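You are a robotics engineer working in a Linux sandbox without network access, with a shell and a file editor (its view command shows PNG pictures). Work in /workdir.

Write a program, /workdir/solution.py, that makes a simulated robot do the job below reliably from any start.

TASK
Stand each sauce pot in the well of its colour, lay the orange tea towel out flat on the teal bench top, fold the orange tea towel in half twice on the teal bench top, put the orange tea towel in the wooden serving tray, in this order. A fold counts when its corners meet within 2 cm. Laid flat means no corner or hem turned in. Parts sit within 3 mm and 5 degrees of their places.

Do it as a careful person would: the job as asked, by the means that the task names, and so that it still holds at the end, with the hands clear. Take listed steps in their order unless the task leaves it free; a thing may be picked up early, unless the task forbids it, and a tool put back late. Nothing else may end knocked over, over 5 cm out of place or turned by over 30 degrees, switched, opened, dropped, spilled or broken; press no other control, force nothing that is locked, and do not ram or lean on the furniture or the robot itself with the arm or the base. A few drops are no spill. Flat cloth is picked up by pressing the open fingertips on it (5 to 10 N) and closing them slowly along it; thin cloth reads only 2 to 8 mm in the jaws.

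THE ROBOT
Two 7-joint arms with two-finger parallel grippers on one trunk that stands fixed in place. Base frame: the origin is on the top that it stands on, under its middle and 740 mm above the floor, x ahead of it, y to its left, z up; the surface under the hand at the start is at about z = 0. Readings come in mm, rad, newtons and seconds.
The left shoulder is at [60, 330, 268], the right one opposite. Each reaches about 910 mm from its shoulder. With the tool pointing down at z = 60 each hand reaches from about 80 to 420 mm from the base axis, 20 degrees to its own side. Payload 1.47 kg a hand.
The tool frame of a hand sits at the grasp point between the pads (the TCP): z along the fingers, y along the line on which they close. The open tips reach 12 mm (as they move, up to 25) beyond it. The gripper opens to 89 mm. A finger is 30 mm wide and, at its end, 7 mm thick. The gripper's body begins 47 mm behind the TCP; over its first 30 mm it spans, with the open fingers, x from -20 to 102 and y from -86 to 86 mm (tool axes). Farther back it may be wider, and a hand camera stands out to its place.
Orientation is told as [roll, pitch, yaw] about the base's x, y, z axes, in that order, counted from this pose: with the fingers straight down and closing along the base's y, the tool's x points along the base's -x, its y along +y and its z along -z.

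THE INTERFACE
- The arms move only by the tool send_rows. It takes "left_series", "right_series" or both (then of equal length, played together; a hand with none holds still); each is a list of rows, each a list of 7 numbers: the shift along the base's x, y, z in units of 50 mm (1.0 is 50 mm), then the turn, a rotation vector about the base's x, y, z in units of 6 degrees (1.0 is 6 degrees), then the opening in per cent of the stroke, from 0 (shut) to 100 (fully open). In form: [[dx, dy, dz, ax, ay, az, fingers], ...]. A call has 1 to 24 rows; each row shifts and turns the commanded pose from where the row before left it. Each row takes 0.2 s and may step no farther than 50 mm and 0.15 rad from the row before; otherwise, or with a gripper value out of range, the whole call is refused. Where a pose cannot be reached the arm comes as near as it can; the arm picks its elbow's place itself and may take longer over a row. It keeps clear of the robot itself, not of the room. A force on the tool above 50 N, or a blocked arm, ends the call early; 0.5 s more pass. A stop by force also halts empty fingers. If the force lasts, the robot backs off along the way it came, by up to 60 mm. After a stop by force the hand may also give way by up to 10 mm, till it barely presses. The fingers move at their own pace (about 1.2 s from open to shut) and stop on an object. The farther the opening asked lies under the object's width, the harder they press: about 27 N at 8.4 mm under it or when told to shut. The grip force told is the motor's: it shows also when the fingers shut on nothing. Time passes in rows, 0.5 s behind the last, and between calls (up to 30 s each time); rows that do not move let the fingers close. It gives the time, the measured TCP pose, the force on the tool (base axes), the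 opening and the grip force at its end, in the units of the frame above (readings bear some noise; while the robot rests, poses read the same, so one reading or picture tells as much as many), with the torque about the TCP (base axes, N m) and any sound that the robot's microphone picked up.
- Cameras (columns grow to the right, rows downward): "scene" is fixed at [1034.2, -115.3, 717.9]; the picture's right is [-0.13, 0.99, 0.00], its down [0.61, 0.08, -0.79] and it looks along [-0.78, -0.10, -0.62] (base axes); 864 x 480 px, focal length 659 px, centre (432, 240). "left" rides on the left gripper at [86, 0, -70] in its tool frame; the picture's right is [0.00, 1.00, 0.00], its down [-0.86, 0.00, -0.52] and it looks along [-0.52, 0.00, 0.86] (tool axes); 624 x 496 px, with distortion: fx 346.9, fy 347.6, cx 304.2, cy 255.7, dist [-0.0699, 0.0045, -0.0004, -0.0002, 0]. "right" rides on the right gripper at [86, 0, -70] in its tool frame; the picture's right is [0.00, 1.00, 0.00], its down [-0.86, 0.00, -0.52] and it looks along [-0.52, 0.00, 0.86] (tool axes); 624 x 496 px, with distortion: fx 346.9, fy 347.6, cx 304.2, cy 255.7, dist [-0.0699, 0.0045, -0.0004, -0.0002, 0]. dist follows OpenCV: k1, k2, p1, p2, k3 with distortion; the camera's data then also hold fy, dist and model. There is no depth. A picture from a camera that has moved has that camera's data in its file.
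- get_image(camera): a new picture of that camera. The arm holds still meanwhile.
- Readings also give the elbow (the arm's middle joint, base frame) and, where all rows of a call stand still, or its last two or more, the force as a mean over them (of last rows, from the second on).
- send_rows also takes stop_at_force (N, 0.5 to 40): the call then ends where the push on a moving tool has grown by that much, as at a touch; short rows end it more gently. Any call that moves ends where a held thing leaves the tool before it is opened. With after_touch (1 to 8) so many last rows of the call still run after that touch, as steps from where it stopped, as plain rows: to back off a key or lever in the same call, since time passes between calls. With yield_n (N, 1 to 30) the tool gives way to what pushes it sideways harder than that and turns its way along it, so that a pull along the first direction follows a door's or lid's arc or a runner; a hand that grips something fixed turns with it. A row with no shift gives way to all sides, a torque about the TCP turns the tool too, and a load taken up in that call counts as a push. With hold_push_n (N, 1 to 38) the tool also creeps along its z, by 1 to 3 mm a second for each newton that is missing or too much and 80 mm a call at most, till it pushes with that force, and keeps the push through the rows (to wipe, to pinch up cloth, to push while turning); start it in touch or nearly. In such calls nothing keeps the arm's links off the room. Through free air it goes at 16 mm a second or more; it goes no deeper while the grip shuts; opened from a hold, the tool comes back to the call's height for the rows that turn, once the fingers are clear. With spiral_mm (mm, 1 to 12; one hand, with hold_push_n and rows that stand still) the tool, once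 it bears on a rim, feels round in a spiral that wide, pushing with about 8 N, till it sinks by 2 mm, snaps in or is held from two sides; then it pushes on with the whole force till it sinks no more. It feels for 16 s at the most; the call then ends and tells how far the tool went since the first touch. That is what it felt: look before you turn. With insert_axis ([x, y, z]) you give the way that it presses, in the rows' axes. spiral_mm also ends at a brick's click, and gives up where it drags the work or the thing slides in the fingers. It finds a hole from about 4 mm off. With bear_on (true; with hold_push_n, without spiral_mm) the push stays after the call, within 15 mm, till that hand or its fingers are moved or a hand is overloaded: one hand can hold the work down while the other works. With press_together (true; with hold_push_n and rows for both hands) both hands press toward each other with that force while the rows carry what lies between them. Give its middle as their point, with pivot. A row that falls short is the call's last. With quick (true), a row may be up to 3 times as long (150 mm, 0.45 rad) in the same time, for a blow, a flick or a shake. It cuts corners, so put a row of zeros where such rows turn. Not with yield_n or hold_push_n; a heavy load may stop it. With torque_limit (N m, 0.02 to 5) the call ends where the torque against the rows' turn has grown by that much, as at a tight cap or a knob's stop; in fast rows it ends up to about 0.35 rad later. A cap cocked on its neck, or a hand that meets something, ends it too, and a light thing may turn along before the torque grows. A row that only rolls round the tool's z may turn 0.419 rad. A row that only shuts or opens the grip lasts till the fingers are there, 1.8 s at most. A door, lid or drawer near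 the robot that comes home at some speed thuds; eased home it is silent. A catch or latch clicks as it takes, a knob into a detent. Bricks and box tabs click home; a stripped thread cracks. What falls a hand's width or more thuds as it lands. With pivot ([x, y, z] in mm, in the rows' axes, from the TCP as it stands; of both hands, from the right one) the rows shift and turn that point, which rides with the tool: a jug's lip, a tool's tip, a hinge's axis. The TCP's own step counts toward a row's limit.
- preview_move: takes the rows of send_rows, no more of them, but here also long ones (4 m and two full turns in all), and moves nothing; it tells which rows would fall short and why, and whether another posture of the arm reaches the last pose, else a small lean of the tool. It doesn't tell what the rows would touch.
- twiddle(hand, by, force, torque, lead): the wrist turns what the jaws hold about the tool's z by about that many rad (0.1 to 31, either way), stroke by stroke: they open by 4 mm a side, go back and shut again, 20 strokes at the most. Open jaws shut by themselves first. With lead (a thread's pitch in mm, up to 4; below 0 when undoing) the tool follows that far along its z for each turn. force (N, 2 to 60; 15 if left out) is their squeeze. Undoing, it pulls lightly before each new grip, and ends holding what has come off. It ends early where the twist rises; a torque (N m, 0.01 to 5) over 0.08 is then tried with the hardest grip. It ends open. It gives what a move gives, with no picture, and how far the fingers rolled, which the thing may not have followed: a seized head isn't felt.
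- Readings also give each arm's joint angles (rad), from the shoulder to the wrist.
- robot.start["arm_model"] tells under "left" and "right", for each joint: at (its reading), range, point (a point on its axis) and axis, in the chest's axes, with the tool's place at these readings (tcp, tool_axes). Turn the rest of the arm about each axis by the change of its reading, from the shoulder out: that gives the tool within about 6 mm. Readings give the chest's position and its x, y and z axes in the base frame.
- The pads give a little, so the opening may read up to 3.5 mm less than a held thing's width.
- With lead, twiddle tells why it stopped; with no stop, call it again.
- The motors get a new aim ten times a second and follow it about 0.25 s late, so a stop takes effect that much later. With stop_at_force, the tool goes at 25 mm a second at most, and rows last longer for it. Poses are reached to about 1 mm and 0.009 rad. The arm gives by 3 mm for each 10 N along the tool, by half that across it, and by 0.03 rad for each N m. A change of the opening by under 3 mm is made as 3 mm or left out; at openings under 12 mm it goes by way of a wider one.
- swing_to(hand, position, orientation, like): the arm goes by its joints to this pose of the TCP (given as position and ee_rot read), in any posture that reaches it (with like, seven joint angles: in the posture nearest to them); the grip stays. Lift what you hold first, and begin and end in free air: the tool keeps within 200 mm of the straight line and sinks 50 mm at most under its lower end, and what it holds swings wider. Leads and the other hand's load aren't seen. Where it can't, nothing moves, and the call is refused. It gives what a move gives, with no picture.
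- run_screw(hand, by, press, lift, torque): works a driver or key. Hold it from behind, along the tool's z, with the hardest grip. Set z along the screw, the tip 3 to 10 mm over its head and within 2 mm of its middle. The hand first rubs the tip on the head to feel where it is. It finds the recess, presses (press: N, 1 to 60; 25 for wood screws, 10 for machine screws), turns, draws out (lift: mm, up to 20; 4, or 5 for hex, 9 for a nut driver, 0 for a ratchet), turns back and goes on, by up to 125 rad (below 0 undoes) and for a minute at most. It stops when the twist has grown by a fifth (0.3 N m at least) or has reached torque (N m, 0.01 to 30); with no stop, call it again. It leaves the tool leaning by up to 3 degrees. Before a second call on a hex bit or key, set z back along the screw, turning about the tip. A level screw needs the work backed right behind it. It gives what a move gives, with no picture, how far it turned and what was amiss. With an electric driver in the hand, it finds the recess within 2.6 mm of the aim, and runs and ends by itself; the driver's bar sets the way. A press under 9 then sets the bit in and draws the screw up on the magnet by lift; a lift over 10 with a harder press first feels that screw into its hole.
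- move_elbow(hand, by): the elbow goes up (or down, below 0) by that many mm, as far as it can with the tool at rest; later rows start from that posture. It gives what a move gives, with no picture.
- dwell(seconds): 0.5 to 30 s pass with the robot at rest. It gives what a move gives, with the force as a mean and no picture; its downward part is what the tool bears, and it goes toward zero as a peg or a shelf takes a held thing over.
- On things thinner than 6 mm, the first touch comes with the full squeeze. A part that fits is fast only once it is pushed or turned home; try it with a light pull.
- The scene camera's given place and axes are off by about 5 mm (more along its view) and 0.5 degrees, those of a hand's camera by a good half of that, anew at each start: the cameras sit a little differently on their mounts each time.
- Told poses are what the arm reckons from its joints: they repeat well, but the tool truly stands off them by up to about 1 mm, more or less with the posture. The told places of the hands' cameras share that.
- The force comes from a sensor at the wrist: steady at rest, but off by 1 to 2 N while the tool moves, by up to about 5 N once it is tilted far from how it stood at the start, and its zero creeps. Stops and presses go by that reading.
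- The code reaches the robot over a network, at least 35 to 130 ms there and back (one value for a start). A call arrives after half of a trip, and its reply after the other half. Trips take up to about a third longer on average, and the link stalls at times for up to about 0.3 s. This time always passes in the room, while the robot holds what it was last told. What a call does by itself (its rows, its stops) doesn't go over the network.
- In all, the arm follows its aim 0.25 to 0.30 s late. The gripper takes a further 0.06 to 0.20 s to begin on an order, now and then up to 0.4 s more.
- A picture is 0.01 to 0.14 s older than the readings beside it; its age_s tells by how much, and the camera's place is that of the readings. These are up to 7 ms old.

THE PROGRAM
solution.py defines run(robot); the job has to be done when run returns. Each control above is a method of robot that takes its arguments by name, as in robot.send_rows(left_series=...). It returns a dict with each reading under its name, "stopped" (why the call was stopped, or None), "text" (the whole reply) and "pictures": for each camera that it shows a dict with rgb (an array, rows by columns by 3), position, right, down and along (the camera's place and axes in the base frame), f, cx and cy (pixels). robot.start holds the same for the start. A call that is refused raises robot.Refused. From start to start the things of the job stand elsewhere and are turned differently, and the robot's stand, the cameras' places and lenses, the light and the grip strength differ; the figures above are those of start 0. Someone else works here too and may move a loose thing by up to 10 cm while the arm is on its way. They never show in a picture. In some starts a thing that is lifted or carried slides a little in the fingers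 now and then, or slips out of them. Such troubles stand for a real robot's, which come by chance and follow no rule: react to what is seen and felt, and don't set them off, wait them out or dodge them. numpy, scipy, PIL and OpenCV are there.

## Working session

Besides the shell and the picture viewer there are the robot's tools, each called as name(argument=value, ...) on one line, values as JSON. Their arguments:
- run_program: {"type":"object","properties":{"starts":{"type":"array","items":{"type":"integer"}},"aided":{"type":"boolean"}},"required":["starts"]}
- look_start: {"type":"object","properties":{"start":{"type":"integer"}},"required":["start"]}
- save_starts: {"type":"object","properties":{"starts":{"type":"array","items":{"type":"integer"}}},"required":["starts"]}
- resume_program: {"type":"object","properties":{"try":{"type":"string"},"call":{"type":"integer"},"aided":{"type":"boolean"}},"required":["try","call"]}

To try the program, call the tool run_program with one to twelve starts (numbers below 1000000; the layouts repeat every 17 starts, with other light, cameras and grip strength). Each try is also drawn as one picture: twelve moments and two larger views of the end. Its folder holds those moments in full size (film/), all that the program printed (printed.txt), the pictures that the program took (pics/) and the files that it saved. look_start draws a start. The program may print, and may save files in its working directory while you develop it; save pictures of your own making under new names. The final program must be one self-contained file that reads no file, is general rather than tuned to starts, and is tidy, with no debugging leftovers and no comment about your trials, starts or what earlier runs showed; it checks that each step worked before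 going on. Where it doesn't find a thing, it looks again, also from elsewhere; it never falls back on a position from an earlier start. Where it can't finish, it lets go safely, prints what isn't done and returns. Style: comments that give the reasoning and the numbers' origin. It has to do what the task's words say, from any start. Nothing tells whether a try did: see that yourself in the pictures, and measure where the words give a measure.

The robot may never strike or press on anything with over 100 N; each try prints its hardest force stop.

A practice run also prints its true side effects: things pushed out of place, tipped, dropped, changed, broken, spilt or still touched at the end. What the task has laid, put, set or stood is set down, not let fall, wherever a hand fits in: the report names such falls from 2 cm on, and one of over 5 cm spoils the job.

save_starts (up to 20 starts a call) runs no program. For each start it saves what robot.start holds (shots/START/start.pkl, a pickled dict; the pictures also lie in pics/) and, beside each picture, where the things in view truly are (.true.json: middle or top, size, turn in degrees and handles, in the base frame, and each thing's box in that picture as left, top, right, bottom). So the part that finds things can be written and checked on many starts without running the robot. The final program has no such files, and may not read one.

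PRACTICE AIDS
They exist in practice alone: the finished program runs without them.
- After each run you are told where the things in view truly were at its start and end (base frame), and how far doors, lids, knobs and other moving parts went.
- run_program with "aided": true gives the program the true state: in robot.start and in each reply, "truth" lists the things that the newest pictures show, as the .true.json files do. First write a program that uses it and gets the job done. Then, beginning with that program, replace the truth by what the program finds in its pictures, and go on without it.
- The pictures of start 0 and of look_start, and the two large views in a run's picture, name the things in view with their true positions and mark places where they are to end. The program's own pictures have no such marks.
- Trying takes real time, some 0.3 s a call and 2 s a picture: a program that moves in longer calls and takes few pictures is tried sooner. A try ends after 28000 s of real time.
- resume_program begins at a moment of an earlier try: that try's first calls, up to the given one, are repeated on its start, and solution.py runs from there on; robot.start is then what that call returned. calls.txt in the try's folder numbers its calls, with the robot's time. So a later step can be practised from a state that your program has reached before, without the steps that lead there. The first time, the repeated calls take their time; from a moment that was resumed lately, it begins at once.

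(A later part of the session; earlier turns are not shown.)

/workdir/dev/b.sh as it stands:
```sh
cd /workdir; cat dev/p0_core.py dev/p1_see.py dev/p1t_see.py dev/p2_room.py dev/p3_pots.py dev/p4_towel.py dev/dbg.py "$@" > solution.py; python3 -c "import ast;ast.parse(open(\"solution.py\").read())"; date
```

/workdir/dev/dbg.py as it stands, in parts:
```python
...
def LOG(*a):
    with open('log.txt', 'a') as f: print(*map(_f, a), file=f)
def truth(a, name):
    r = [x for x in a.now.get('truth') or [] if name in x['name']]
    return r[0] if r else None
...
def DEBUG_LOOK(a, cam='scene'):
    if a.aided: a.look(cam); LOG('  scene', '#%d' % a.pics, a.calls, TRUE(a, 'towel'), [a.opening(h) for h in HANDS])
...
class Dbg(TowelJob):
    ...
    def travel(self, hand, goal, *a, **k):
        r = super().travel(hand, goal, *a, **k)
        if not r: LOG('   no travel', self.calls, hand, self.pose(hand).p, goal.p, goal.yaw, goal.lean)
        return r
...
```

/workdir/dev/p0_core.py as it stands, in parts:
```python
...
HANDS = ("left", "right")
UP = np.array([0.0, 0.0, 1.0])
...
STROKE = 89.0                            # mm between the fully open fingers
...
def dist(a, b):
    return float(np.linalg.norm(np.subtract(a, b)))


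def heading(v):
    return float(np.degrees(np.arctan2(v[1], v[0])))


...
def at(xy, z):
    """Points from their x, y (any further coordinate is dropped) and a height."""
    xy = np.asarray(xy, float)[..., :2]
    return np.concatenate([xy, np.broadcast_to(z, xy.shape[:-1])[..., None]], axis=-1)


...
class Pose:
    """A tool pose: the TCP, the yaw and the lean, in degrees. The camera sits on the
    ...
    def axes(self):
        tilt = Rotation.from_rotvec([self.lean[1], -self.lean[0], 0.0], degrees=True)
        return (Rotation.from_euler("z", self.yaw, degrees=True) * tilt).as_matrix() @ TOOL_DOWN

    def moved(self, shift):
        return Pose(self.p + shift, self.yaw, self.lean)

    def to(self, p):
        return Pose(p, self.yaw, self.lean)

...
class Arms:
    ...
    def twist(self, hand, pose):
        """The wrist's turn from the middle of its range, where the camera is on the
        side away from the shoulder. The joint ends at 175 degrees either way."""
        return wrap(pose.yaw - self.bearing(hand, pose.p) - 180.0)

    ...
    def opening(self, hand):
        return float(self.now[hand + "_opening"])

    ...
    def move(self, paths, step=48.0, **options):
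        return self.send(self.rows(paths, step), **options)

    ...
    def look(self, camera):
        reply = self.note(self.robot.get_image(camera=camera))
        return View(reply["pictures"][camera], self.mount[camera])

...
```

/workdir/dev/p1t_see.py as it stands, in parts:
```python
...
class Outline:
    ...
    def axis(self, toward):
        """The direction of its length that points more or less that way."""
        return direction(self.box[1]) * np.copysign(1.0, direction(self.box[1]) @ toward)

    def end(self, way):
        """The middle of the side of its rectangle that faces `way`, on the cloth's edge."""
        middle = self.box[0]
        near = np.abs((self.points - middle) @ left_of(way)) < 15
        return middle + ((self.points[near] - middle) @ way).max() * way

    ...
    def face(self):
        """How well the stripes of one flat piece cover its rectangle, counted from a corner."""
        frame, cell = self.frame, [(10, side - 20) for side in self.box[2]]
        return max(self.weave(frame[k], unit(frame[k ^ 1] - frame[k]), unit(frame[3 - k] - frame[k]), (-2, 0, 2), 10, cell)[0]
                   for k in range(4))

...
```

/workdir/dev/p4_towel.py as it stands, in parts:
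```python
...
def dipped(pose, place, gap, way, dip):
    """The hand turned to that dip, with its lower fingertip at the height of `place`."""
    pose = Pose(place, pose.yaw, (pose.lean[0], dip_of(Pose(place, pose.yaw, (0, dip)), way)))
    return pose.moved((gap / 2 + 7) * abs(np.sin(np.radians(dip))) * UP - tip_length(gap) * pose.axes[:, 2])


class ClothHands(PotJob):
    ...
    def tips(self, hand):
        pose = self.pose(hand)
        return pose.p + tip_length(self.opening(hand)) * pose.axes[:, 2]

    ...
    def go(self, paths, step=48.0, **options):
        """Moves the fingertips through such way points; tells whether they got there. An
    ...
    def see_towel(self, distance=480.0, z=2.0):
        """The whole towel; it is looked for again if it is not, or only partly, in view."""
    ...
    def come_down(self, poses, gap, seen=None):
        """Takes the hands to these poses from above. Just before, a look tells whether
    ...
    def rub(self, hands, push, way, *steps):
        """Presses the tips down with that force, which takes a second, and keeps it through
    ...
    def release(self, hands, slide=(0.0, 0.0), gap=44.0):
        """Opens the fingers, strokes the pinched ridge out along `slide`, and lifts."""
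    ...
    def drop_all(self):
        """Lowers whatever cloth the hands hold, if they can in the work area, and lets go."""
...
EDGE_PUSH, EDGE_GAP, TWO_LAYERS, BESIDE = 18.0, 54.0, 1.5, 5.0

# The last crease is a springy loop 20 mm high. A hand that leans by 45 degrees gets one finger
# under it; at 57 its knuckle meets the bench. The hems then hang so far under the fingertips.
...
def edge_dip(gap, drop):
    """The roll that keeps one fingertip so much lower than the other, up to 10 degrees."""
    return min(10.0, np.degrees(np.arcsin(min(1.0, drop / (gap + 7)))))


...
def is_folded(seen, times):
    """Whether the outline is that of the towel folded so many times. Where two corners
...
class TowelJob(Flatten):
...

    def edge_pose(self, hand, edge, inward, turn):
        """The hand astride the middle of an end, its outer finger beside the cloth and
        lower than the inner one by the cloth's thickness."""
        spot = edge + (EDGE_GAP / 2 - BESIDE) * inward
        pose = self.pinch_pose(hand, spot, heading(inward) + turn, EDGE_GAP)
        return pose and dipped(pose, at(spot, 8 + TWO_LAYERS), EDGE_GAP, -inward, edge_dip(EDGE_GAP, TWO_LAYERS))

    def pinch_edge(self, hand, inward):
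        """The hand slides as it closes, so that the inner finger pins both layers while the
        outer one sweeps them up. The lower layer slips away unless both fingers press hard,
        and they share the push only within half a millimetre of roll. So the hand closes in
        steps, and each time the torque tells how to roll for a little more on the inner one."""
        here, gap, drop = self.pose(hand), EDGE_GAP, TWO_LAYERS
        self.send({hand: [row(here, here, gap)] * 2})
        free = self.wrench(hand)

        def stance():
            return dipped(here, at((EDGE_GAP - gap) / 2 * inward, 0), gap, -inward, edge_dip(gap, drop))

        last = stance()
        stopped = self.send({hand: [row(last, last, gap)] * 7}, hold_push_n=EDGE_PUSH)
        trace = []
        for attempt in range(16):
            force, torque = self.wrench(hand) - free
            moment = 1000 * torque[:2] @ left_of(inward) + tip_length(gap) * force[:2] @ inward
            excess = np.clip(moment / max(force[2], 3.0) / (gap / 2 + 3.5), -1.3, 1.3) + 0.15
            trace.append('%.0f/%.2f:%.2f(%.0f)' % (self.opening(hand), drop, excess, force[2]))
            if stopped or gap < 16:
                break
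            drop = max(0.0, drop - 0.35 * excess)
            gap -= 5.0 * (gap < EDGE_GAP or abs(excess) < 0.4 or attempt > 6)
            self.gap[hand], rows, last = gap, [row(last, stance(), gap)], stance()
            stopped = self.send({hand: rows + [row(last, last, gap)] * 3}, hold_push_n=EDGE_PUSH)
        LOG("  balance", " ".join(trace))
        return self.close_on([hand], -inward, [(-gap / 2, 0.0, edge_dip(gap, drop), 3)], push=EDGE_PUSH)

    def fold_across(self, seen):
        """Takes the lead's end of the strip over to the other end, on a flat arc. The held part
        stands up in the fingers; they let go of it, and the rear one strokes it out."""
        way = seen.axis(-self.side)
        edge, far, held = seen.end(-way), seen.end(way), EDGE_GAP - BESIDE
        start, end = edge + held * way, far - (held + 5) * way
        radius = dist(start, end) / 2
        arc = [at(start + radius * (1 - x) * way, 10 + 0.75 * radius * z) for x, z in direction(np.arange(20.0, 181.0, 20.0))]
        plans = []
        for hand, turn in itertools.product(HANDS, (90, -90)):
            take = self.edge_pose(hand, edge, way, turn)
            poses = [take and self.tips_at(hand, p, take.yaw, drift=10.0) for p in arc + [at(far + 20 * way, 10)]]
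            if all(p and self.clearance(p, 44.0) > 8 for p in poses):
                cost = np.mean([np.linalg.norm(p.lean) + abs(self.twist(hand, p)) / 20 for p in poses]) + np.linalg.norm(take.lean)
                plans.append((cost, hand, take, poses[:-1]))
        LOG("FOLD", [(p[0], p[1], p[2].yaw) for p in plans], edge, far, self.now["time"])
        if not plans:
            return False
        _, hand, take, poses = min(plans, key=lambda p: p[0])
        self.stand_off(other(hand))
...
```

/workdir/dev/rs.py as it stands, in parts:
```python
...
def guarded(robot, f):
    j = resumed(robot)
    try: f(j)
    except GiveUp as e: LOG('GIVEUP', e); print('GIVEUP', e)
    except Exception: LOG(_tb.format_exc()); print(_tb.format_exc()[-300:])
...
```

View /workdir/runs/059_start35/film.png

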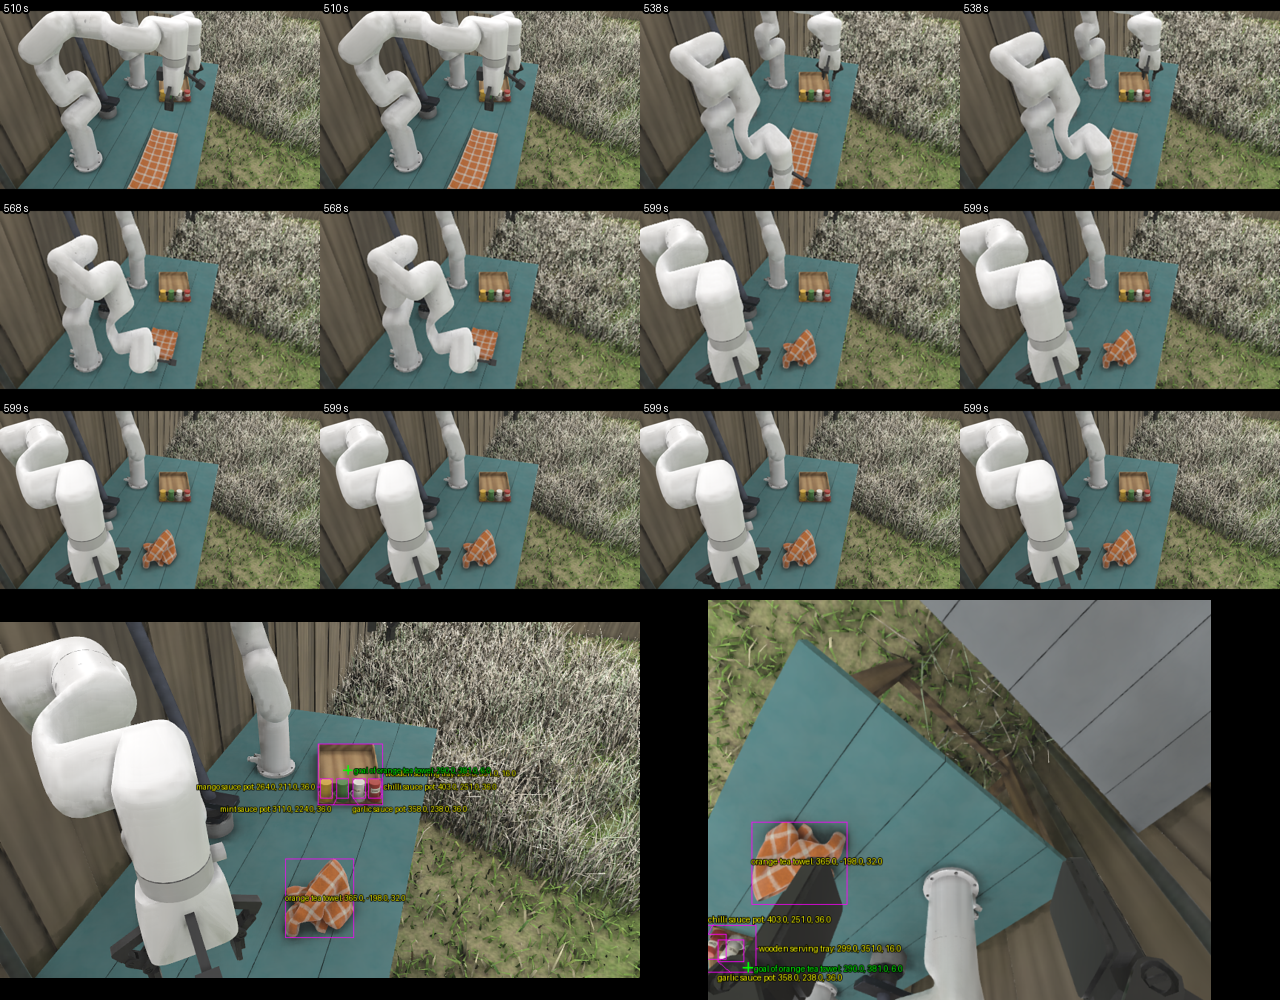

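```bash
cd /workdir; for r in 053 054 055 056 057 058; do echo == $r; sed -n '/^def exp/,/^def run/p' runs/${r}_start35/solution.py | cut -c1-200 | head -24; grep -E "^(FG|PR|press|C |  F)" runs/${r}_start35/log.txt | cut -c1-150 | head -14; done
```

```text
== 053
def exp(j):
    Y = np.array([0, 1.])
    tdrag(j, 'right', (345, -360), -Y, 20.)
    tdrag(j, 'right', (345, -330), Y, 20.)
    tdrag(j, 'right', (305, -360), -Y, 20.)
    tdrag(j, 'right', (350, -330), Y, 20., gap=80., turn=0)
    tdrag(j, 'right', (350, -350), -Y, 20., push=2., gap=80., turn=0)
    top(j, 300., 8.)
def run(robot): guarded(robot, exp)
C td #1 [[412,-458,19],[419,-454,1],[422,-460,3],[417,-447,22]] 24 (39.7 11.6) 563
C td #2 [[412,-439,19],[419,-438,1],[422,-443,3],[417,-430,22]] 24 (39.7 11.6) 569
C td #3 [[417,-451,19],[423,-449,1],[426,-455,3],[422,-442,21]] 24 (39.7 11.6) 576
C td #4 [[420,-431,19],[426,-430,1],[429,-436,3],[424,-423,21]] 24 (39.7 79.9) 584
C td #5 [[420,-431,19],[426,-430,1],[429,-436,3],[424,-423,21]] 24 (39.7 79.9) 595
== 054
def exp(j):
    j.last_seen = np.array([354., -343.]); j.folded_toward = np.array([0, -1.])
    seen = j.see_towel(330., 8.); corners(j, 'start', 'right')
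    edge, out = axis(seen, np.array([0, 1.]))
    j.park('right')
    fgrip(j, 'left', edge, -out, 50., 34., 16.)
    hang_lay(j, 'left', -out)
    j.park('left'); seen = j.see_towel(330., 8.)
def run(robot): guarded(robot, exp)
C start #2 [[411,-441,19],[418,-437,1],[421,-442,3],[416,-430,22]] 24 (39.7 88.8) 558
FG left [354,-243] {50 34 16}
  F in [354,-258,21] [0.0,50.3] [-0.5,0.0,-0.1] [-0.03,-0.03,0.07] 33.5
C in #3 [[411,-441,19],[418,-437,1],[421,-442,3],[416,-430,22]] 24 (33.5 88.8) 570
  F shut [354,-258,21] [-0.1,50.3] [-0.4,0.1,0.0] [-0.01,-0.03,0.06] 2.4
C shut #4 [[411,-442,18],[418,-437,1],[421,-443,3],[416,-430,22]] 30 (2.4 88.8) 572
C hang #5 [[421,-331,32],[414,-283,30],[424,-298,25],[421,-328,33]] 225 (1.9 88.8) 576
C down #6 [[416,-444,20],[410,-415,1],[424,-446,1],[410,-451,18]] 20 (1.9 88.8) 583
C laid #7 [[415,-443,20],[410,-414,1],[424,-444,1],[410,-449,19]] 20 (40 88.8) 586
== 055
def exp(j):
    j.last_seen = np.array([354., -343.]); j.folded_toward = np.array([0, -1.])
    seen = j.see_towel(330., 8.)
    edge, out = axis(seen, np.array([0, 1.]))
    j.park('left')
    fgrip(j, 'right', edge, -out, 50., 34., 19., pics=False)
    hang_lay2(j, 'right', -out, -out, np.array([354., -400.]), PATH)
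    j.last_seen = np.array([354., -300.]); seen = j.see_towel(330., 8.)
    edge, out = axis(seen, np.array([0, -1.]))
    fgrip(j, 'right', edge, -out, 50., 34., 19.)
    hang_lay2(j, 'right', -out, out, np.array([354., -400.]), PATH)
    j.last_seen = np.array([354., -300.]); seen = j.see_towel(330., 8.)
def run(robot): guarded(robot, exp)
FG right [354,-243] {50 34 19}
  F in [354,-261,20] [-0.5,50.2] [0.7,-0.9,0.7] [0.26,0.06,-0.11] 34
  F shut [354,-261,19] [-0.5,50.2] [0.7,-0.9,0.7] [0.27,0.06,-0.12] 12.4
C hang #2 [[372,-326,31],[389,-278,24],[373,-305,1],[357,-338,11]] 227 (39.7 10.8) 576
C swept #3 [[368,-117,1],[398,-98,1],[342,-125,1],[328,-148,1]] 178 (39.7 10.8) 582
C down #4 [[361,-227,3],[402,-216,4],[303,-165,1],[305,-227,9]] 45 (39.7 10.8) 586
C laid #5 [[361,-227,3],[403,-215,4],[303,-164,1],[305,-226,8]] 47 (39.7 40) 589
FG right [361,-414] {50 34 19}
  F in [359,-394,20] [0.1,-50.1] [-0.3,-0.5,-1.0] [0.06,-0.02,-0.08] 33.5
C in #7 [[361,-227,3],[403,-215,4],[303,-164,1],[306,-226,8]] 46 (39.7 33.5) 599
  F shut [359,-394,20] [0.1,-50.1] [-0.3,-0.7,-1.0] [0.08,-0.02,-0.08] 1.9
C shut #8 [[361,-226,2],[403,-214,4],[304,-162,1],[305,-226,8]] 50 (39.7 1.9) 600
C hang #9 [[399,-364,29],[416,-329,30],[360,-245,1],[300,-361,4]] 225 (39.7 1.9) 604
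C swept #10 [[365,-122,1],[383,-104,2],[337,-57,1],[270,-146,3]] 178 (39.7 1.9) 610
== 056
def exp(j):
    j.last_seen = np.array([354., -343.]); j.folded_toward = np.array([0, -1.])
    seen = j.see_towel(330., 8.)
    edge, out = axis(seen, np.array([0, 1.]))
    j.park('left')
    fgrip2(j, 'right', edge, -out, 38., 34., 17.)
    hang_lay2(j, 'right', -out, -out, np.array([354., -400.]), PATH)
    j.last_seen = np.array([354., -300.]); seen = j.see_towel(330., 8.)
    edge, out = axis(seen, np.array([0, -1.]))
    fgrip2(j, 'right', edge, -out, 38., 34., 17.)
    hang_lay2(j, 'right', -out, out, np.array([354., -400.]), PATH)
    j.last_seen = np.array([354., -300.]); seen = j.see_towel(330., 8.)
def run(robot): guarded(robot, exp)
FG right [354,-243] {38 34 17}
  F in [353,-260,16] [-0.1,38.1] [0.6,-0.9,0.6] [0.23,0.07,-0.09] 34
  F shut [353,-260,16] [-0.1,38.1] [0.7,-1.0,0.5] [0.24,0.07,-0.09] 14
C shut #2 [[413,-435,20],[418,-437,1],[421,-443,3],[417,-430,21]] 26 (39.7 14) 568
  F again [354,-260,10] [-0.0,24.0] [0.4,-0.5,0.3] [0.12,0.06,-0.04] 6.8
C shut #3 [[412,-426,20],[418,-437,1],[421,-442,2],[416,-422,21]] 27 (39.7 6.8) 576
  F again [355,-260,7] [-0.2,10.4] [-0.1,-1.5,7.5] [-0.03,0.08,-0.05] 6.5
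C shut #4 [[414,-420,20],[418,-437,1],[421,-442,2],[418,-417,21]] 25 (39.7 6.5) 580
C hang #5 [[421,-330,62],[405,-284,23],[414,-298,21],[417,-324,59]] 235 (39.7 5.7) 582
C swept #6 [[423,-195,14],[415,-122,1],[421,-130,1],[417,-190,11]] 190 (39.7 5.7) 590
C down #7 [[425,-257,1],[410,-214,6],[417,-214,1],[418,-249,1]] 35 (39.7 5.9) 594
C laid #8 [[425,-257,1],[410,-214,6],[417,-214,1],[418,-249,1]] 20 (39.7 40) 598
FG right [357,-429] {38 34 17}
  F in [356,-411,16] [0.2,-38.0] [0.2,-0.5,-0.9] [0.06,0.02,-0.01] 33.5
== 057
def exp(j):
    j.last_seen = np.array([354., -343.]); j.folded_toward = np.array([0, -1.])
    seen = j.see_towel(330., 8.)
    edge, out = axis(seen, np.array([0, 1.]))
    j.park('left')
    cpress(j, 'right', edge, -out)
    seen = j.see_towel(330., 8.)
    edge, out = axis(seen, np.array([0, 1.]))
    fgrip3(j, 'right', edge, -out, 60., 28., 16., touch=True)
    hang_lay2(j, 'right', -out, -out, np.array([354., -400.]), PATH)
    j.last_seen = np.array([354., -300.]); seen = j.see_towel(330., 8.)
    edge, out = axis(seen, np.array([0, -1.]))
    fgrip3(j, 'right', edge, -out, 60., 28., 18.)
    hang_lay2(j, 'right', -out, out, np.array([354., -400.]), PATH)
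    j.last_seen = np.array([354., -300.]); seen = j.see_towel(330., 8.)
def run(robot): guarded(robot, exp)
C pressed #2 [[413,-439,19],[418,-437,1],[421,-443,3],[419,-431,20]] 20 (39.7 50.8) 568
C after #3 [[413,-439,19],[418,-437,1],[421,-443,3],[418,-431,20]] 20 (39.7 50) 570
FG right [355,-243] {60 28 16}
  F in [355,-259,20] [-0.1,59.3] [1.5,1.0,4.8] [0.62,0.09,-0.23] 28.1
C in #5 [[413,-439,19],[418,-437,1],[421,-443,3],[418,-431,20]] 21 (39.7 28.1) 583
  F shut [355,-259,20] [0.2,60.0] [0.9,-1.5,0.7] [0.31,0.05,-0.16] 0
C shut #6 [[413,-440,19],[418,-437,1],[421,-443,3],[418,-431,20]] 31 (39.7 0) 584
C hang #7 [[413,-437,20],[418,-437,1],[421,-443,3],[418,-431,20]] 20 (39.7 0) 588
C swept #8 [[413,-437,20],[418,-437,1],[421,-443,3],[418,-431,20]] 20 (39.7 0) 594
C down #9 [[413,-437,20],[418,-437,1],[421,-443,3],[418,-431,20]] 20 (39.7 0) 598
C laid #10 [[410,-447,13],[418,-437,1],[421,-443,3],[418,-431,23]] 23 (39.7 40) 602
FG right [355,-450] {60 28 18}
  F in [355,-432,21] [0.0,-59.3] [-0.3,-1.4,1.5] [-0.13,-0.05,-0.09] 27.5
C in #12 [[410,-447,14],[418,-437,1],[421,-443,3],[418,-430,23]] 23 (39.7 27.5) 609
== 058
def exp(j):
    j.last_seen = np.array([354., -343.]); j.folded_toward = np.array([0, -1.])
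    seen = j.see_towel(330., 8.)
    edge, out = axis(seen, np.array([0, 1.]))
    j.park('left')
    cpress(j, 'right', edge, -out)
    for th, gap, depth in ((45, 32, 19), (38, 34, 17), (45, 32, 22), (38, 34, 20), (50, 32, 22), (30, 34, 16)):
        if not cycle(j, 'right', out, th, gap, depth): break
        out = np.array([0, -1.])
    j.see_towel(330., 8.); LOG('  R', *rel(tc(j), -out))
def run(robot): guarded(robot, exp)
C pressed #2 [[413,-439,19],[418,-437,1],[421,-443,3],[419,-431,20]] 20 (39.7 50.8) 568
C after #3 [[413,-439,19],[418,-437,1],[421,-443,3],[418,-431,20]] 20 (39.7 50) 569
FG 45 32 19 reads 14
FG 45 32 16 reads 1.9
FG 38 34 17 reads 2.7
FG 45 32 22 reads 3.5
FG 38 34 20 reads 3.2
FG 50 32 22 reads 3.2
FG 30 34 16 reads 3.5
```

```bash
cd /workdir; python3 - <<'E'
p='dev/p4_towel.py'; s=open(p).read()
s=s.replace("start, end = edge + held * way, far - (held + 5) * way","start, end = edge + held * way, far - (held + 5 - OVERSHOOT) * way")
s=s.replace("[at(far + 20 * way, 10)]]","[at(far + (20 + OVERSHOOT) * way, 10)]]")
s=s.replace("# The last crease is a springy","OVERSHOOT = 14.0\n\n# The last crease is a springy")
open(p,'w').write(s)
E
cat > dev/x1.py <<'E'
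def side(j, edge):
    j.gap['right'] = STROKE
    pose = Pose(np.zeros(3), 180, (28, 0)); pose = pose.to(at(edge + (110, 0), 22) - 12 * pose.axes[:, 2])
    j.travel('right', pose.moved(60 * UP)); j.move({'right': pose}, 20.); DEBUG_LOOK(j, 'right'); j.move({'right': pose.moved(60 * UP)})
def exp(j):
    j.last_seen = j.middle
    for f, d, z in ((j.fold_across, 460., 5.), (j.turn_over, 330., 8.)):
        seen = j.see_towel(d, z); LOG('folded', [is_folded(seen, k) for k in (1, 2)], seen.face())
        if f == j.turn_over: side(j, seen.end(-seen.axis(j.open_end)))
        LOG('->', f(seen)); j.drop_all()
    seen = j.see_towel(d, z); LOG('folded', [is_folded(seen, k) for k in (1, 2)], seen.face())
    side(j, seen.end(-seen.axis(j.open_end)))
def run(robot): guarded(robot, exp)
E
python3 dev/rs.py dev/x1.py 033_start35:510
```

```text
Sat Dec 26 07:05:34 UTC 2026
033_start35 ['320', '510.1', 's', 'get_image']
```

resume_program(try="033_start35", call=320, aided=true)

```text
start 35: the program ran to its end; ended at 594 s after 58 calls; force stops 0; side effects: none; picture: runs/060_start35/film.png
truly, at the start (base frame, mm): wooden serving tray middle [299.0, 352.0, 16.0], turned -164.0 degrees; chilli sauce pot middle [142.0, -191.0, 30.0], turned -109.0 degrees; garlic sauce pot middle [49.0, 97.0, 30.0], turned -7.0 degrees; mint sauce pot middle [134.0, 53.0, 30.0], turned 180.0 degrees; mango sauce pot middle [367.0, 42.0, 30.0], turned 150.0 degrees; orange tea towel middle [406.0, -228.0, 25.0], its own corners [[474.0, -292.0, 16.0], [384.0, -271.0, 1.0], [428.0, -193.0, 27.0], [475.0, -288.0, 44.0]], 19% lying open; teal bench top top [200.0, 100.0, 0.0], turned 90.0 degrees; serving tray top [290.0, 381.0, 6.0], turned -164.0 degrees
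truly, at the end (base frame, mm): wooden serving tray middle [299.0, 351.0, 16.0], turned -164.0 degrees; chilli sauce pot middle [403.0, 251.0, 36.0], turned 38.0 degrees; garlic sauce pot middle [358.0, 238.0, 36.0], turned -22.0 degrees; mint sauce pot middle [311.0, 224.0, 36.0], turned -129.0 degrees; mango sauce pot middle [264.0, 211.0, 36.0], turned -161.0 degrees; orange tea towel middle [371.0, -227.0, 5.0], its own corners [[445.0, -318.0, 13.0], [414.0, -293.0, 1.0], [415.0, -335.0, 2.0], [447.0, -309.0, 13.0]], 28% lying open; teal bench top top [200.0, 100.0, 0.0], turned 90.0 degrees
```

```bash
cd /workdir; cut -c1-300 runs/060_start35/log.txt; cat dev/rp.py
```

```text
area 1 [365,-248] 19.6 0.109
  pic #1 right t 510 (0.503 ([353,-247] 90.2 [402,150]) [396,141] [402,143] [1.64,4.03,1.14,3.45] 1) {15 [[414,-46,1],[415,-441,1],[419,-447,2],[418,-56,1]] 0.5}
folded (True False) 0.829
FOLD ((2.61 right 180)) [354,-447] [352,-48] 510
  balance 56/1.50:0.02(18) 52/1.49:0.06(18) 46/1.47:0.06(20) 41/1.45:0.03(16) 36/1.44:-0.16(16) 29/1.50:0.65(19) 25/1.27:0.47(18) 20/1.10:0.22(18) 16/1.03:-0.76(18)
  pinch ((right [360,-401,2] 180 9.2)) 536
   OFF 17 right [354,-398,32] [360,-402,41] 180 [-0.69,-2.98]
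  scene #3 19 {35 [[414,-56,1],[405,-105,14],[410,-101,17],[418,-62,1]] 0.25} (39.7 4.3)
-> True
  pic #4 right t 552 (0.257 ([354,-133] 90 [210,144]) [204,136] [210,142] [0.9,2.7,5.3,5.1] 1) {24 [[415,-54,1],[420,-35,12],[414,-27,1],[420,-60,2]] 0.28}
folded (False True) 0.887
  scene #5 32 {24 [[415,-54,1],[420,-35,12],[414,-27,1],[420,-60,2]] 0.28} (39.7 88.8)
LAY True [354,-238] ((2.96 right 90 [0.0,1.0]) (4.33 right 90 [0.0,1.0])) 559
  poses (([354,-198,244] -24.1 [0.0,0.0]) ([365,-468,239] 24.4 [0.0,0.0]) ([365,-138,35] -32.2 [0.0,0.0]))
  crease 16 2.4
  scene #7 43 {229 [[424,-197,35],[417,-154,41],[402,-170,17],[422,-194,41]] 0.07} (39.7 2.4)
  scene #8 46 {224 [[436,-472,31],[429,-430,35],[412,-446,11],[434,-468,36]] 0.07} (39.7 2.4)
-> True
  pic #9 right t 588 (0.262 ([368,-229] 91 [213,156]) [200,137] [211,156] [19.7,3.0,1.9,5.9] 1) {22 [[445,-318,13],[414,-293,1],[415,-335,2],[447,-309,13]] 0.28}
folded (False False) 0.754
  scene #10 57 {22 [[445,-318,13],[414,-293,1],[415,-335,2],[447,-309,13]] 0.28} (39.7 88.8)
import sys,glob; sys.path.insert(0,'/workdir/dev')
from o1 import *
F=sorted(glob.glob('/workdir/runs/%s/pics/*.png'%sys.argv[1]),key=lambda f:int(f.split('/')[-1].split('_')[0]))
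F=[f for f in F if '/000_' not in f]
I=[int(a) for a in sys.argv[4:]] or range(1,len(F)+1)
ims=[]
for i in I:
    im=cv2.resize(cv2.imread(F[i-1]),None,fx=float(sys.argv[3]),fy=float(sys.argv[3]),interpolation=cv2.INTER_AREA); cv2.putText(im,'#%d'%i,(4,14),0,.5,(0,255,255),1); ims.append(im)
mont('/workdir/v/a.png',ims,int(sys.argv[2]))
```

```bash
cd /workdir; python3 dev/rp.py 060_start35 3 0.85 4 5 6 7 9 10
```

```text
(no output)
```

View /workdir/v/a.png

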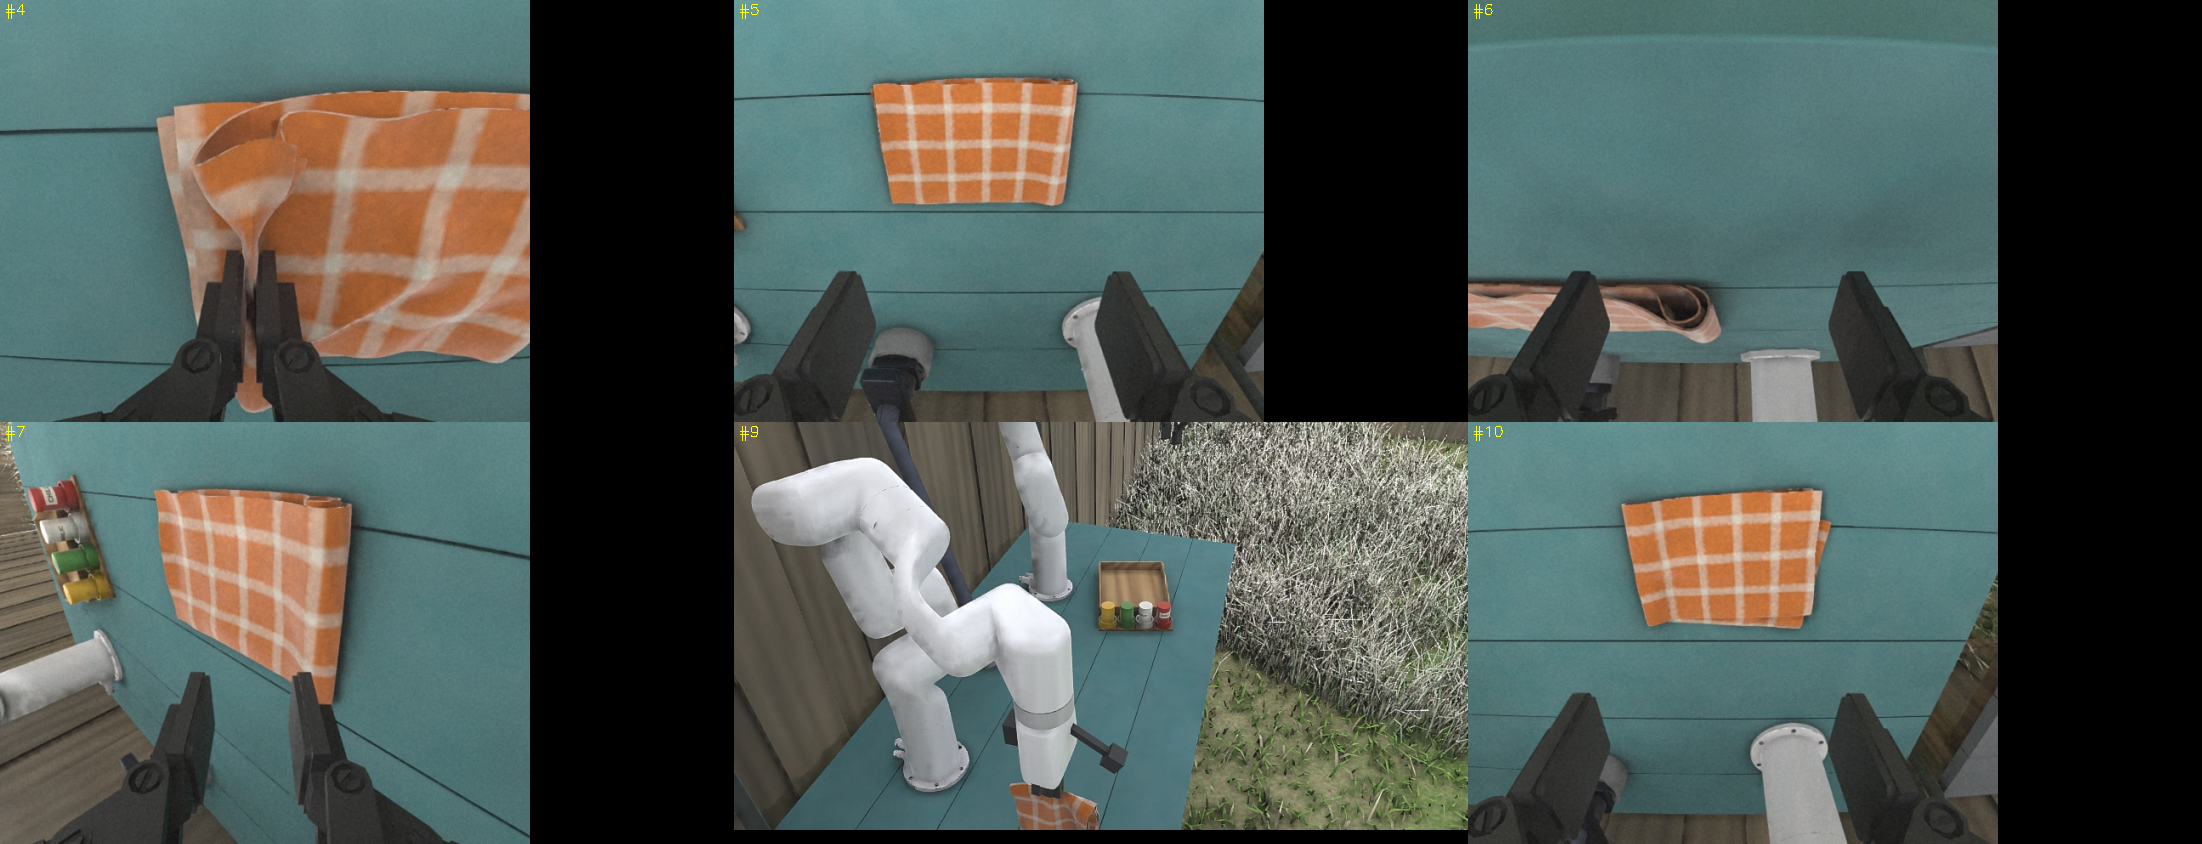

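```bash
cd /workdir; for r in 046 047 048 049 050 051 052; do echo == $r; head -3 runs/${r}_start35/calls.txt | grep -v "^[0-9]" | cut -c1-150; sed -n '/^def exp/,/^def run/p' runs/${r}_start35/solution.py | cut -c1-170 | grep -v "^def\|^$" | head -16; grep -E "^(DP|BP|EP|C |  F shut|  pinch)" runs/${r}_start35/log.txt | cut -c1-130 | head -12; done
```

```text
== 046
    hand = 'right'
    ipinch(j, hand, (352., -247.), 50., 20., 16); corners(j, 'shut', hand)
    j.lift([hand], 45.); corners(j, '45', hand)
    j.lift([hand], 130.); corners(j, '130', hand); corners(j, '130')
    j.lift([hand], 230.); corners(j, '230')
    p = j.tips(hand); j.go({hand: [(at(p + (0, -10, 0), 185), 90.), (at(p + (0, -200, 0), 12), 90.)]}, 16.); corners(j, 'laid', hand)
    j.release([hand]); j.last_seen = p[:2] + (0, -100); top(j)
  pinch ((right [359,-245,2] 90.1 2.7)) 529
C shut #1 [[417,-71,1],[415,-432,1],[419,-435,2],[419,-81,1]] 39 (39.7 2.4) 529
C 45 #2 [[412,-84,1],[416,-424,1],[420,-427,2],[415,-94,1]] 69 (39.7 2.4) 531
C 130 #3 [[399,-155,1],[415,-351,1],[442,-332,1],[403,-171,3]] 152 (39.7 2.4) 532
C 130 #4 [[399,-155,1],[415,-351,1],[442,-332,1],[403,-172,3]] 152 (39.7 2.4) 532
C 230 #5 [[383,-169,81],[351,-246,10],[420,-229,75],[394,-188,97]] 247 (39.7 2.4) 534
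C laid #6 [[355,-264,3],[351,-321,2],[422,-321,3],[371,-294,1]] 46 (39.7 2.4) 540
== 047
    j.last_seen = j.middle
    j.fold_across(j.see_towel(460., 5.), SIGN)
    seen = top(j, 300., 8.)
    way = -j.side * SIGN
    k = int(np.argmax(seen.frame @ (way + AHEAD)))
    pat(j, seen, k, 'right', 55., 20.)
    seen = top(j, 300., 8.)
SIGN = 1
  pinch ((right [359,-400,2] 180 10)) 536
C pat #7 [[411,-53,1],[420,-66,6],[415,-50,2],[416,-59,1]] 26 (39.7 12.4) 559
== 048
    j.last_seen = j.middle
    j.fold_across(j.see_towel(460., 5.), -1)
    j.put_in_tray(j.see_towel(330., 8.)); j.drop_all(); j.see_tray()
  pinch ((right [357,-91,1] 181 8.1)) 540
  pinch ((left [359,-273,3] 178 9.7)) 587
== 049
    j.last_seen = j.middle
    j.fold_across(j.see_towel(460., 5.), -1)
    j.put_in_tray(j.see_towel(330., 8.), FLIPS); j.drop_all(); j.see_tray()
FLIPS = (0,)
  pinch ((right [357,-91,1] 180 7.6)) 539
  pinch ((left [357,-278,3] 180 7.3)) 585
== 050
    j.last_seen = j.middle
    j.fold_across(j.see_towel(460., 5.), -1)
    j.put_in_tray(j.see_towel(330., 8.), FLIPS); j.drop_all(); j.see_tray()
FLIPS = (0,)
  pinch ((right [357,-91,1] 180 8.1)) 538
  pinch ((left [360,-304,3] 181 11.6)) 602
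== 051
    j.last_seen = j.middle
    j.fold_across(j.see_towel(460., 5.), -1)
    j.put_in_tray(j.see_towel(330., 8.)); j.drop_all(); j.see_tray()
FLIPS = (0,)
  pinch ((right [358,-91,1] 181 7.6)) 541
  pinch ((left [359,-267,5] 269 8.4)) 582
== 052
    j.park('right')
    cpinch(j, 'left', np.array([354., -243.]), np.array([0, 1.]), 56., -1., pics=(0, 3, 5)); hang(j, 'left')
C g #1 [[411,-441,19],[418,-437,1],[421,-443,3],[416,-430,22]] 25 (57.5 88.8) 566
C g #2 [[413,-429,19],[420,-426,1],[423,-432,3],[418,-419,22]] 32 (38.3 88.8) 570
C g #3 [[409,-431,19],[416,-428,1],[419,-434,3],[415,-421,21]] 35 (23.5 88.8) 573
C g #4 [[400,-449,19],[407,-447,1],[409,-453,3],[407,-440,21]] 36 (7.3 88.8) 576
C up #5 [[409,-423,20],[411,-432,1],[414,-438,2],[414,-417,20]] 96 (4.9 88.8) 579
C hang #6 [[424,-320,59],[410,-283,20],[419,-300,20],[422,-318,57]] 231 (4.9 88.8) 582
```

```bash
cd /workdir; cp dev/p4_towel.py dev/old_p4_crease.txt; python3 - <<'E'
p='dev/p4_towel.py'; s=open(p).read()
s=s.replace("def edge_pose(self, hand, edge, inward, turn):","def edge_pose(self, hand, edge, inward, turn, drop=TWO_LAYERS):")
s=s.replace("at(spot, 8 + TWO_LAYERS), EDGE_GAP, -inward, edge_dip(EDGE_GAP, TWO_LAYERS))","at(spot, 8 + drop), EDGE_GAP, -inward, edge_dip(EDGE_GAP, drop))")
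s=s.replace("def pinch_edge(self, hand, inward):","def pinch_edge(self, hand, inward, drop=TWO_LAYERS):")
s=s.replace("here, gap, drop = self.pose(hand), EDGE_GAP, TWO_LAYERS","here, gap = self.pose(hand), EDGE_GAP")
s=s.replace("OVERSHOOT = 14.0","OVERSHOOT = 0.0")
open(p,'w').write(s)
E
grep -E "^(survey|mount)" runs/033_start35/log.txt >> runs/059_start35/log.txt
cat > dev/xm2.py <<'E'
def corners(j, tag='', cam='scene'):
    j.look(cam); t = truth(j, 'towel'); C = t and np.array(t['own_corners'])
    LOG('C', tag, '#%d' % j.pics, C, t and t['top_z'], 'spread', t and max(dist(a, b) for a in C for b in C), [j.opening(h) for h in HANDS], j.now['time'])
def ecycle(j, hand, out, way, end, drop=3.2, stroke=49., pics=True):
    seen = j.see_towel(330., 8.); out = seen.axis(out); edge = seen.end(out)
    turn = min((90, -90), key=lambda t: abs(j.twist(hand, Pose(at(edge, 0), heading(-out) + t))))
    take = j.edge_pose(hand, edge, -out, turn, drop)
    j.come_down({hand: take}, EDGE_GAP); LOG('got', j.pinch_edge(hand, -out, drop))
    if pics: corners(j, 'shut', hand)
    p = j.tips(hand)[:2]
    j.go({hand: [(at(p - 10 * out, 60), take.yaw), (at(p - 40 * out, 190), take.yaw)]}, 25.); corners(j, 'hang')
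    j.go({hand: [(at(end - 220 * way, 190), 180.)]}, 30.)
    j.go({hand: [(at(end + r * way, z), 180.) for r, z in ((-200, 150), (-140, 125), (-60, 60), (0, 12))]}, 18.); corners(j, 'down', hand)
    here, gap = j.pose(hand), 44.
    place, j.gap[hand] = j.tips(hand)[:2] + gap / 2 * way, gap
    for run, step in ((-2.0, 4.0), (stroke + 4, 10.0)):
        j.move({hand: dipped(here, at(place + run * way, 9.0), gap, way, -12.0)}, step)
    j.rub([hand], 6.0, way); j.release([hand]); corners(j, 'laid', hand)
    j.last_seen = end - 50 * way
E
cat dev/xm2.py > dev/x1.py; cat >> dev/x1.py <<'E'
def exp(j):
    Y = np.array([0, 1.]); j.last_seen = np.array([350., -143.])
    ecycle(j, 'right', Y, Y, np.array([354., -200.]))
    ecycle(j, 'right', Y, -Y, np.array([354., -350.]))
    j.see_towel(330., 8.)
def run(robot): guarded(robot, exp)
E
python3 dev/rs.py dev/x1.py 059_start35:554.7
```

```text
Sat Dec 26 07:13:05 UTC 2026
059_start35 ['348', '554.7', 's', 'get_image']
```

resume_program(try="059_start35", call=348, aided=true)

```text
start 35: the program ran to its end; ended at 643 s after 61 calls; force stops 0; side effects: none; picture: runs/061_start35/film.png
truly, at the start (base frame, mm): wooden serving tray middle [299.0, 352.0, 16.0], turned -164.0 degrees; chilli sauce pot middle [142.0, -191.0, 30.0], turned -109.0 degrees; garlic sauce pot middle [49.0, 97.0, 30.0], turned -7.0 degrees; mint sauce pot middle [134.0, 53.0, 30.0], turned 180.0 degrees; mango sauce pot middle [367.0, 42.0, 30.0], turned 150.0 degrees; orange tea towel middle [406.0, -228.0, 25.0], its own corners [[474.0, -292.0, 16.0], [384.0, -271.0, 1.0], [428.0, -193.0, 27.0], [475.0, -288.0, 44.0]], 19% lying open; teal bench top top [200.0, 100.0, 0.0], turned 90.0 degrees; serving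 tray top [290.0, 381.0, 6.0], turned -164.0 degrees
truly, at the end (base frame, mm): wooden serving tray middle [299.0, 351.0, 16.0], turned -164.0 degrees; chilli sauce pot middle [403.0, 251.0, 36.0], turned 38.0 degrees; garlic sauce pot middle [358.0, 238.0, 36.0], turned -22.0 degrees; mint sauce pot middle [311.0, 224.0, 36.0], turned -129.0 degrees; mango sauce pot middle [264.0, 211.0, 36.0], turned -161.0 degrees; orange tea towel middle [354.0, -275.0, 7.0], its own corners [[413.0, -183.0, 1.0], [415.0, -408.0, 1.0], [415.0, -390.0, 5.0], [421.0, -180.0, 1.0]], 30% lying open; teal bench top top [200.0, 100.0, 0.0], turned 90.0 degrees; serving tray top [290.0, 381.0, 6.0], turned -164.0 degrees
```

```bash
cd /workdir; cut -c1-300 runs/061_start35/log.txt
```

```text
area 1 [365,-248] 19.6 0.109
  pic #1 right t 558 (0.251 ([352,-143] 91 [207,146]) [200,137] [205,144] [4.7,3.77,1.66,1.08] 1) {26 [[413,-50,1],[415,-58,16],[414,-41,3],[417,-56,2]] 0.26}
  balance 56/3.20:-0.40(18) 49/3.34:-0.06(19) 46/3.36:0.12(18) 40/3.32:0.23(18) 36/3.24:0.15(19) 30/3.19:-0.48(17) 25/3.35:-0.11(18) 20/3.39:0.13(18) 16/3.35:0.61(17)
  pinch ((right [355,-84,2] 181 5.9)) 582
   OFF 18 right [350,-87,31] [355,-80,41] 181 [-0.7,9.3]
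got True
C shut #2 [[392,-67,15],[415,-83,38],[404,-59,25],[404,-70,6]] 52 spread 36.2 (39.7 4.3) 583
C hang #3 [[400,-118,200],[414,-147,216],[416,-117,221],[405,-107,196]] 225 spread 45.6 (39.7 4.3) 586
C down #4 [[404,-191,25],[417,-200,47],[417,-183,43],[419,-186,21]] 47 spread 29.6 (39.7 4.3) 594
C laid #5 [[413,-183,1],[421,-149,6],[429,-153,1],[426,-183,1]] 21 spread 35.3 (39.7 43.5) 600
  pic #6 right t 602 (0.27 ([354,-250] 85.3 [221,146]) [215,139] [219,144] [4.0,8.7,2.2,1.0] 1) {21 [[413,-183,1],[421,-149,6],[429,-153,1],[426,-183,1]] 0.28}
  balance 56/3.20:-0.22(19) 51/3.28:-0.14(18) 47/3.33:0.03(20) 41/3.32:0.17(16) 35/3.26:0.25(18) 30/3.17:-0.05(18) 26/3.19:-0.04(18) 20/3.20:-0.11(18) 13/3.24:-0.60(20)
  pinch ((right [364,-185,3] 176 6.5)) 624
   OFF 47 right [359,-186,33] [364,-181,42] 176 [-1.2,8.4]
got True
C shut #7 [[411,-185,1],[399,-165,27],[384,-169,6],[422,-184,1]] 47 spread 41.2 (39.7 3.2) 626
C hang #8 [[412,-182,1],[396,-205,201],[379,-209,184],[422,-182,1]] 234 spread 203 (39.7 3.2) 628
C down #9 [[413,-183,1],[390,-326,36],[374,-329,14],[421,-181,1]] 53 spread 156 (39.7 3.5) 635
C laid #10 [[413,-183,1],[415,-408,1],[415,-390,5],[421,-180,1]] 24 spread 228 (39.7 43.5) 641
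  pic #11 right t 643 (0.278 ([351,-292] 88.4 [231,144]) [225,133] [231,141] [2.71,3.33,3.47,0.33] 1) {24 [[413,-183,1],[415,-408,1],[415,-390,5],[421,-180,1]] 0.3}
```

```bash
cd /workdir; ls runs/061_start35/pics | grep png | tr '\n' ' '; sed -i 's/^I=\[int/N=sum(l.split()[3:4]==["get_image"] and 0 for l in [])\nI=[int/' dev/rp.py; python3 dev/rp.py 061_start35 3 0.8 2 3 4 5 6 7
```

```text
394_right.png 397_right.png 414_right.png 416_scene.png 419_right.png 424_right.png 427_right.png 444_right.png 446_scene.png 449_right.png 454_right.png 457_right.png 
```

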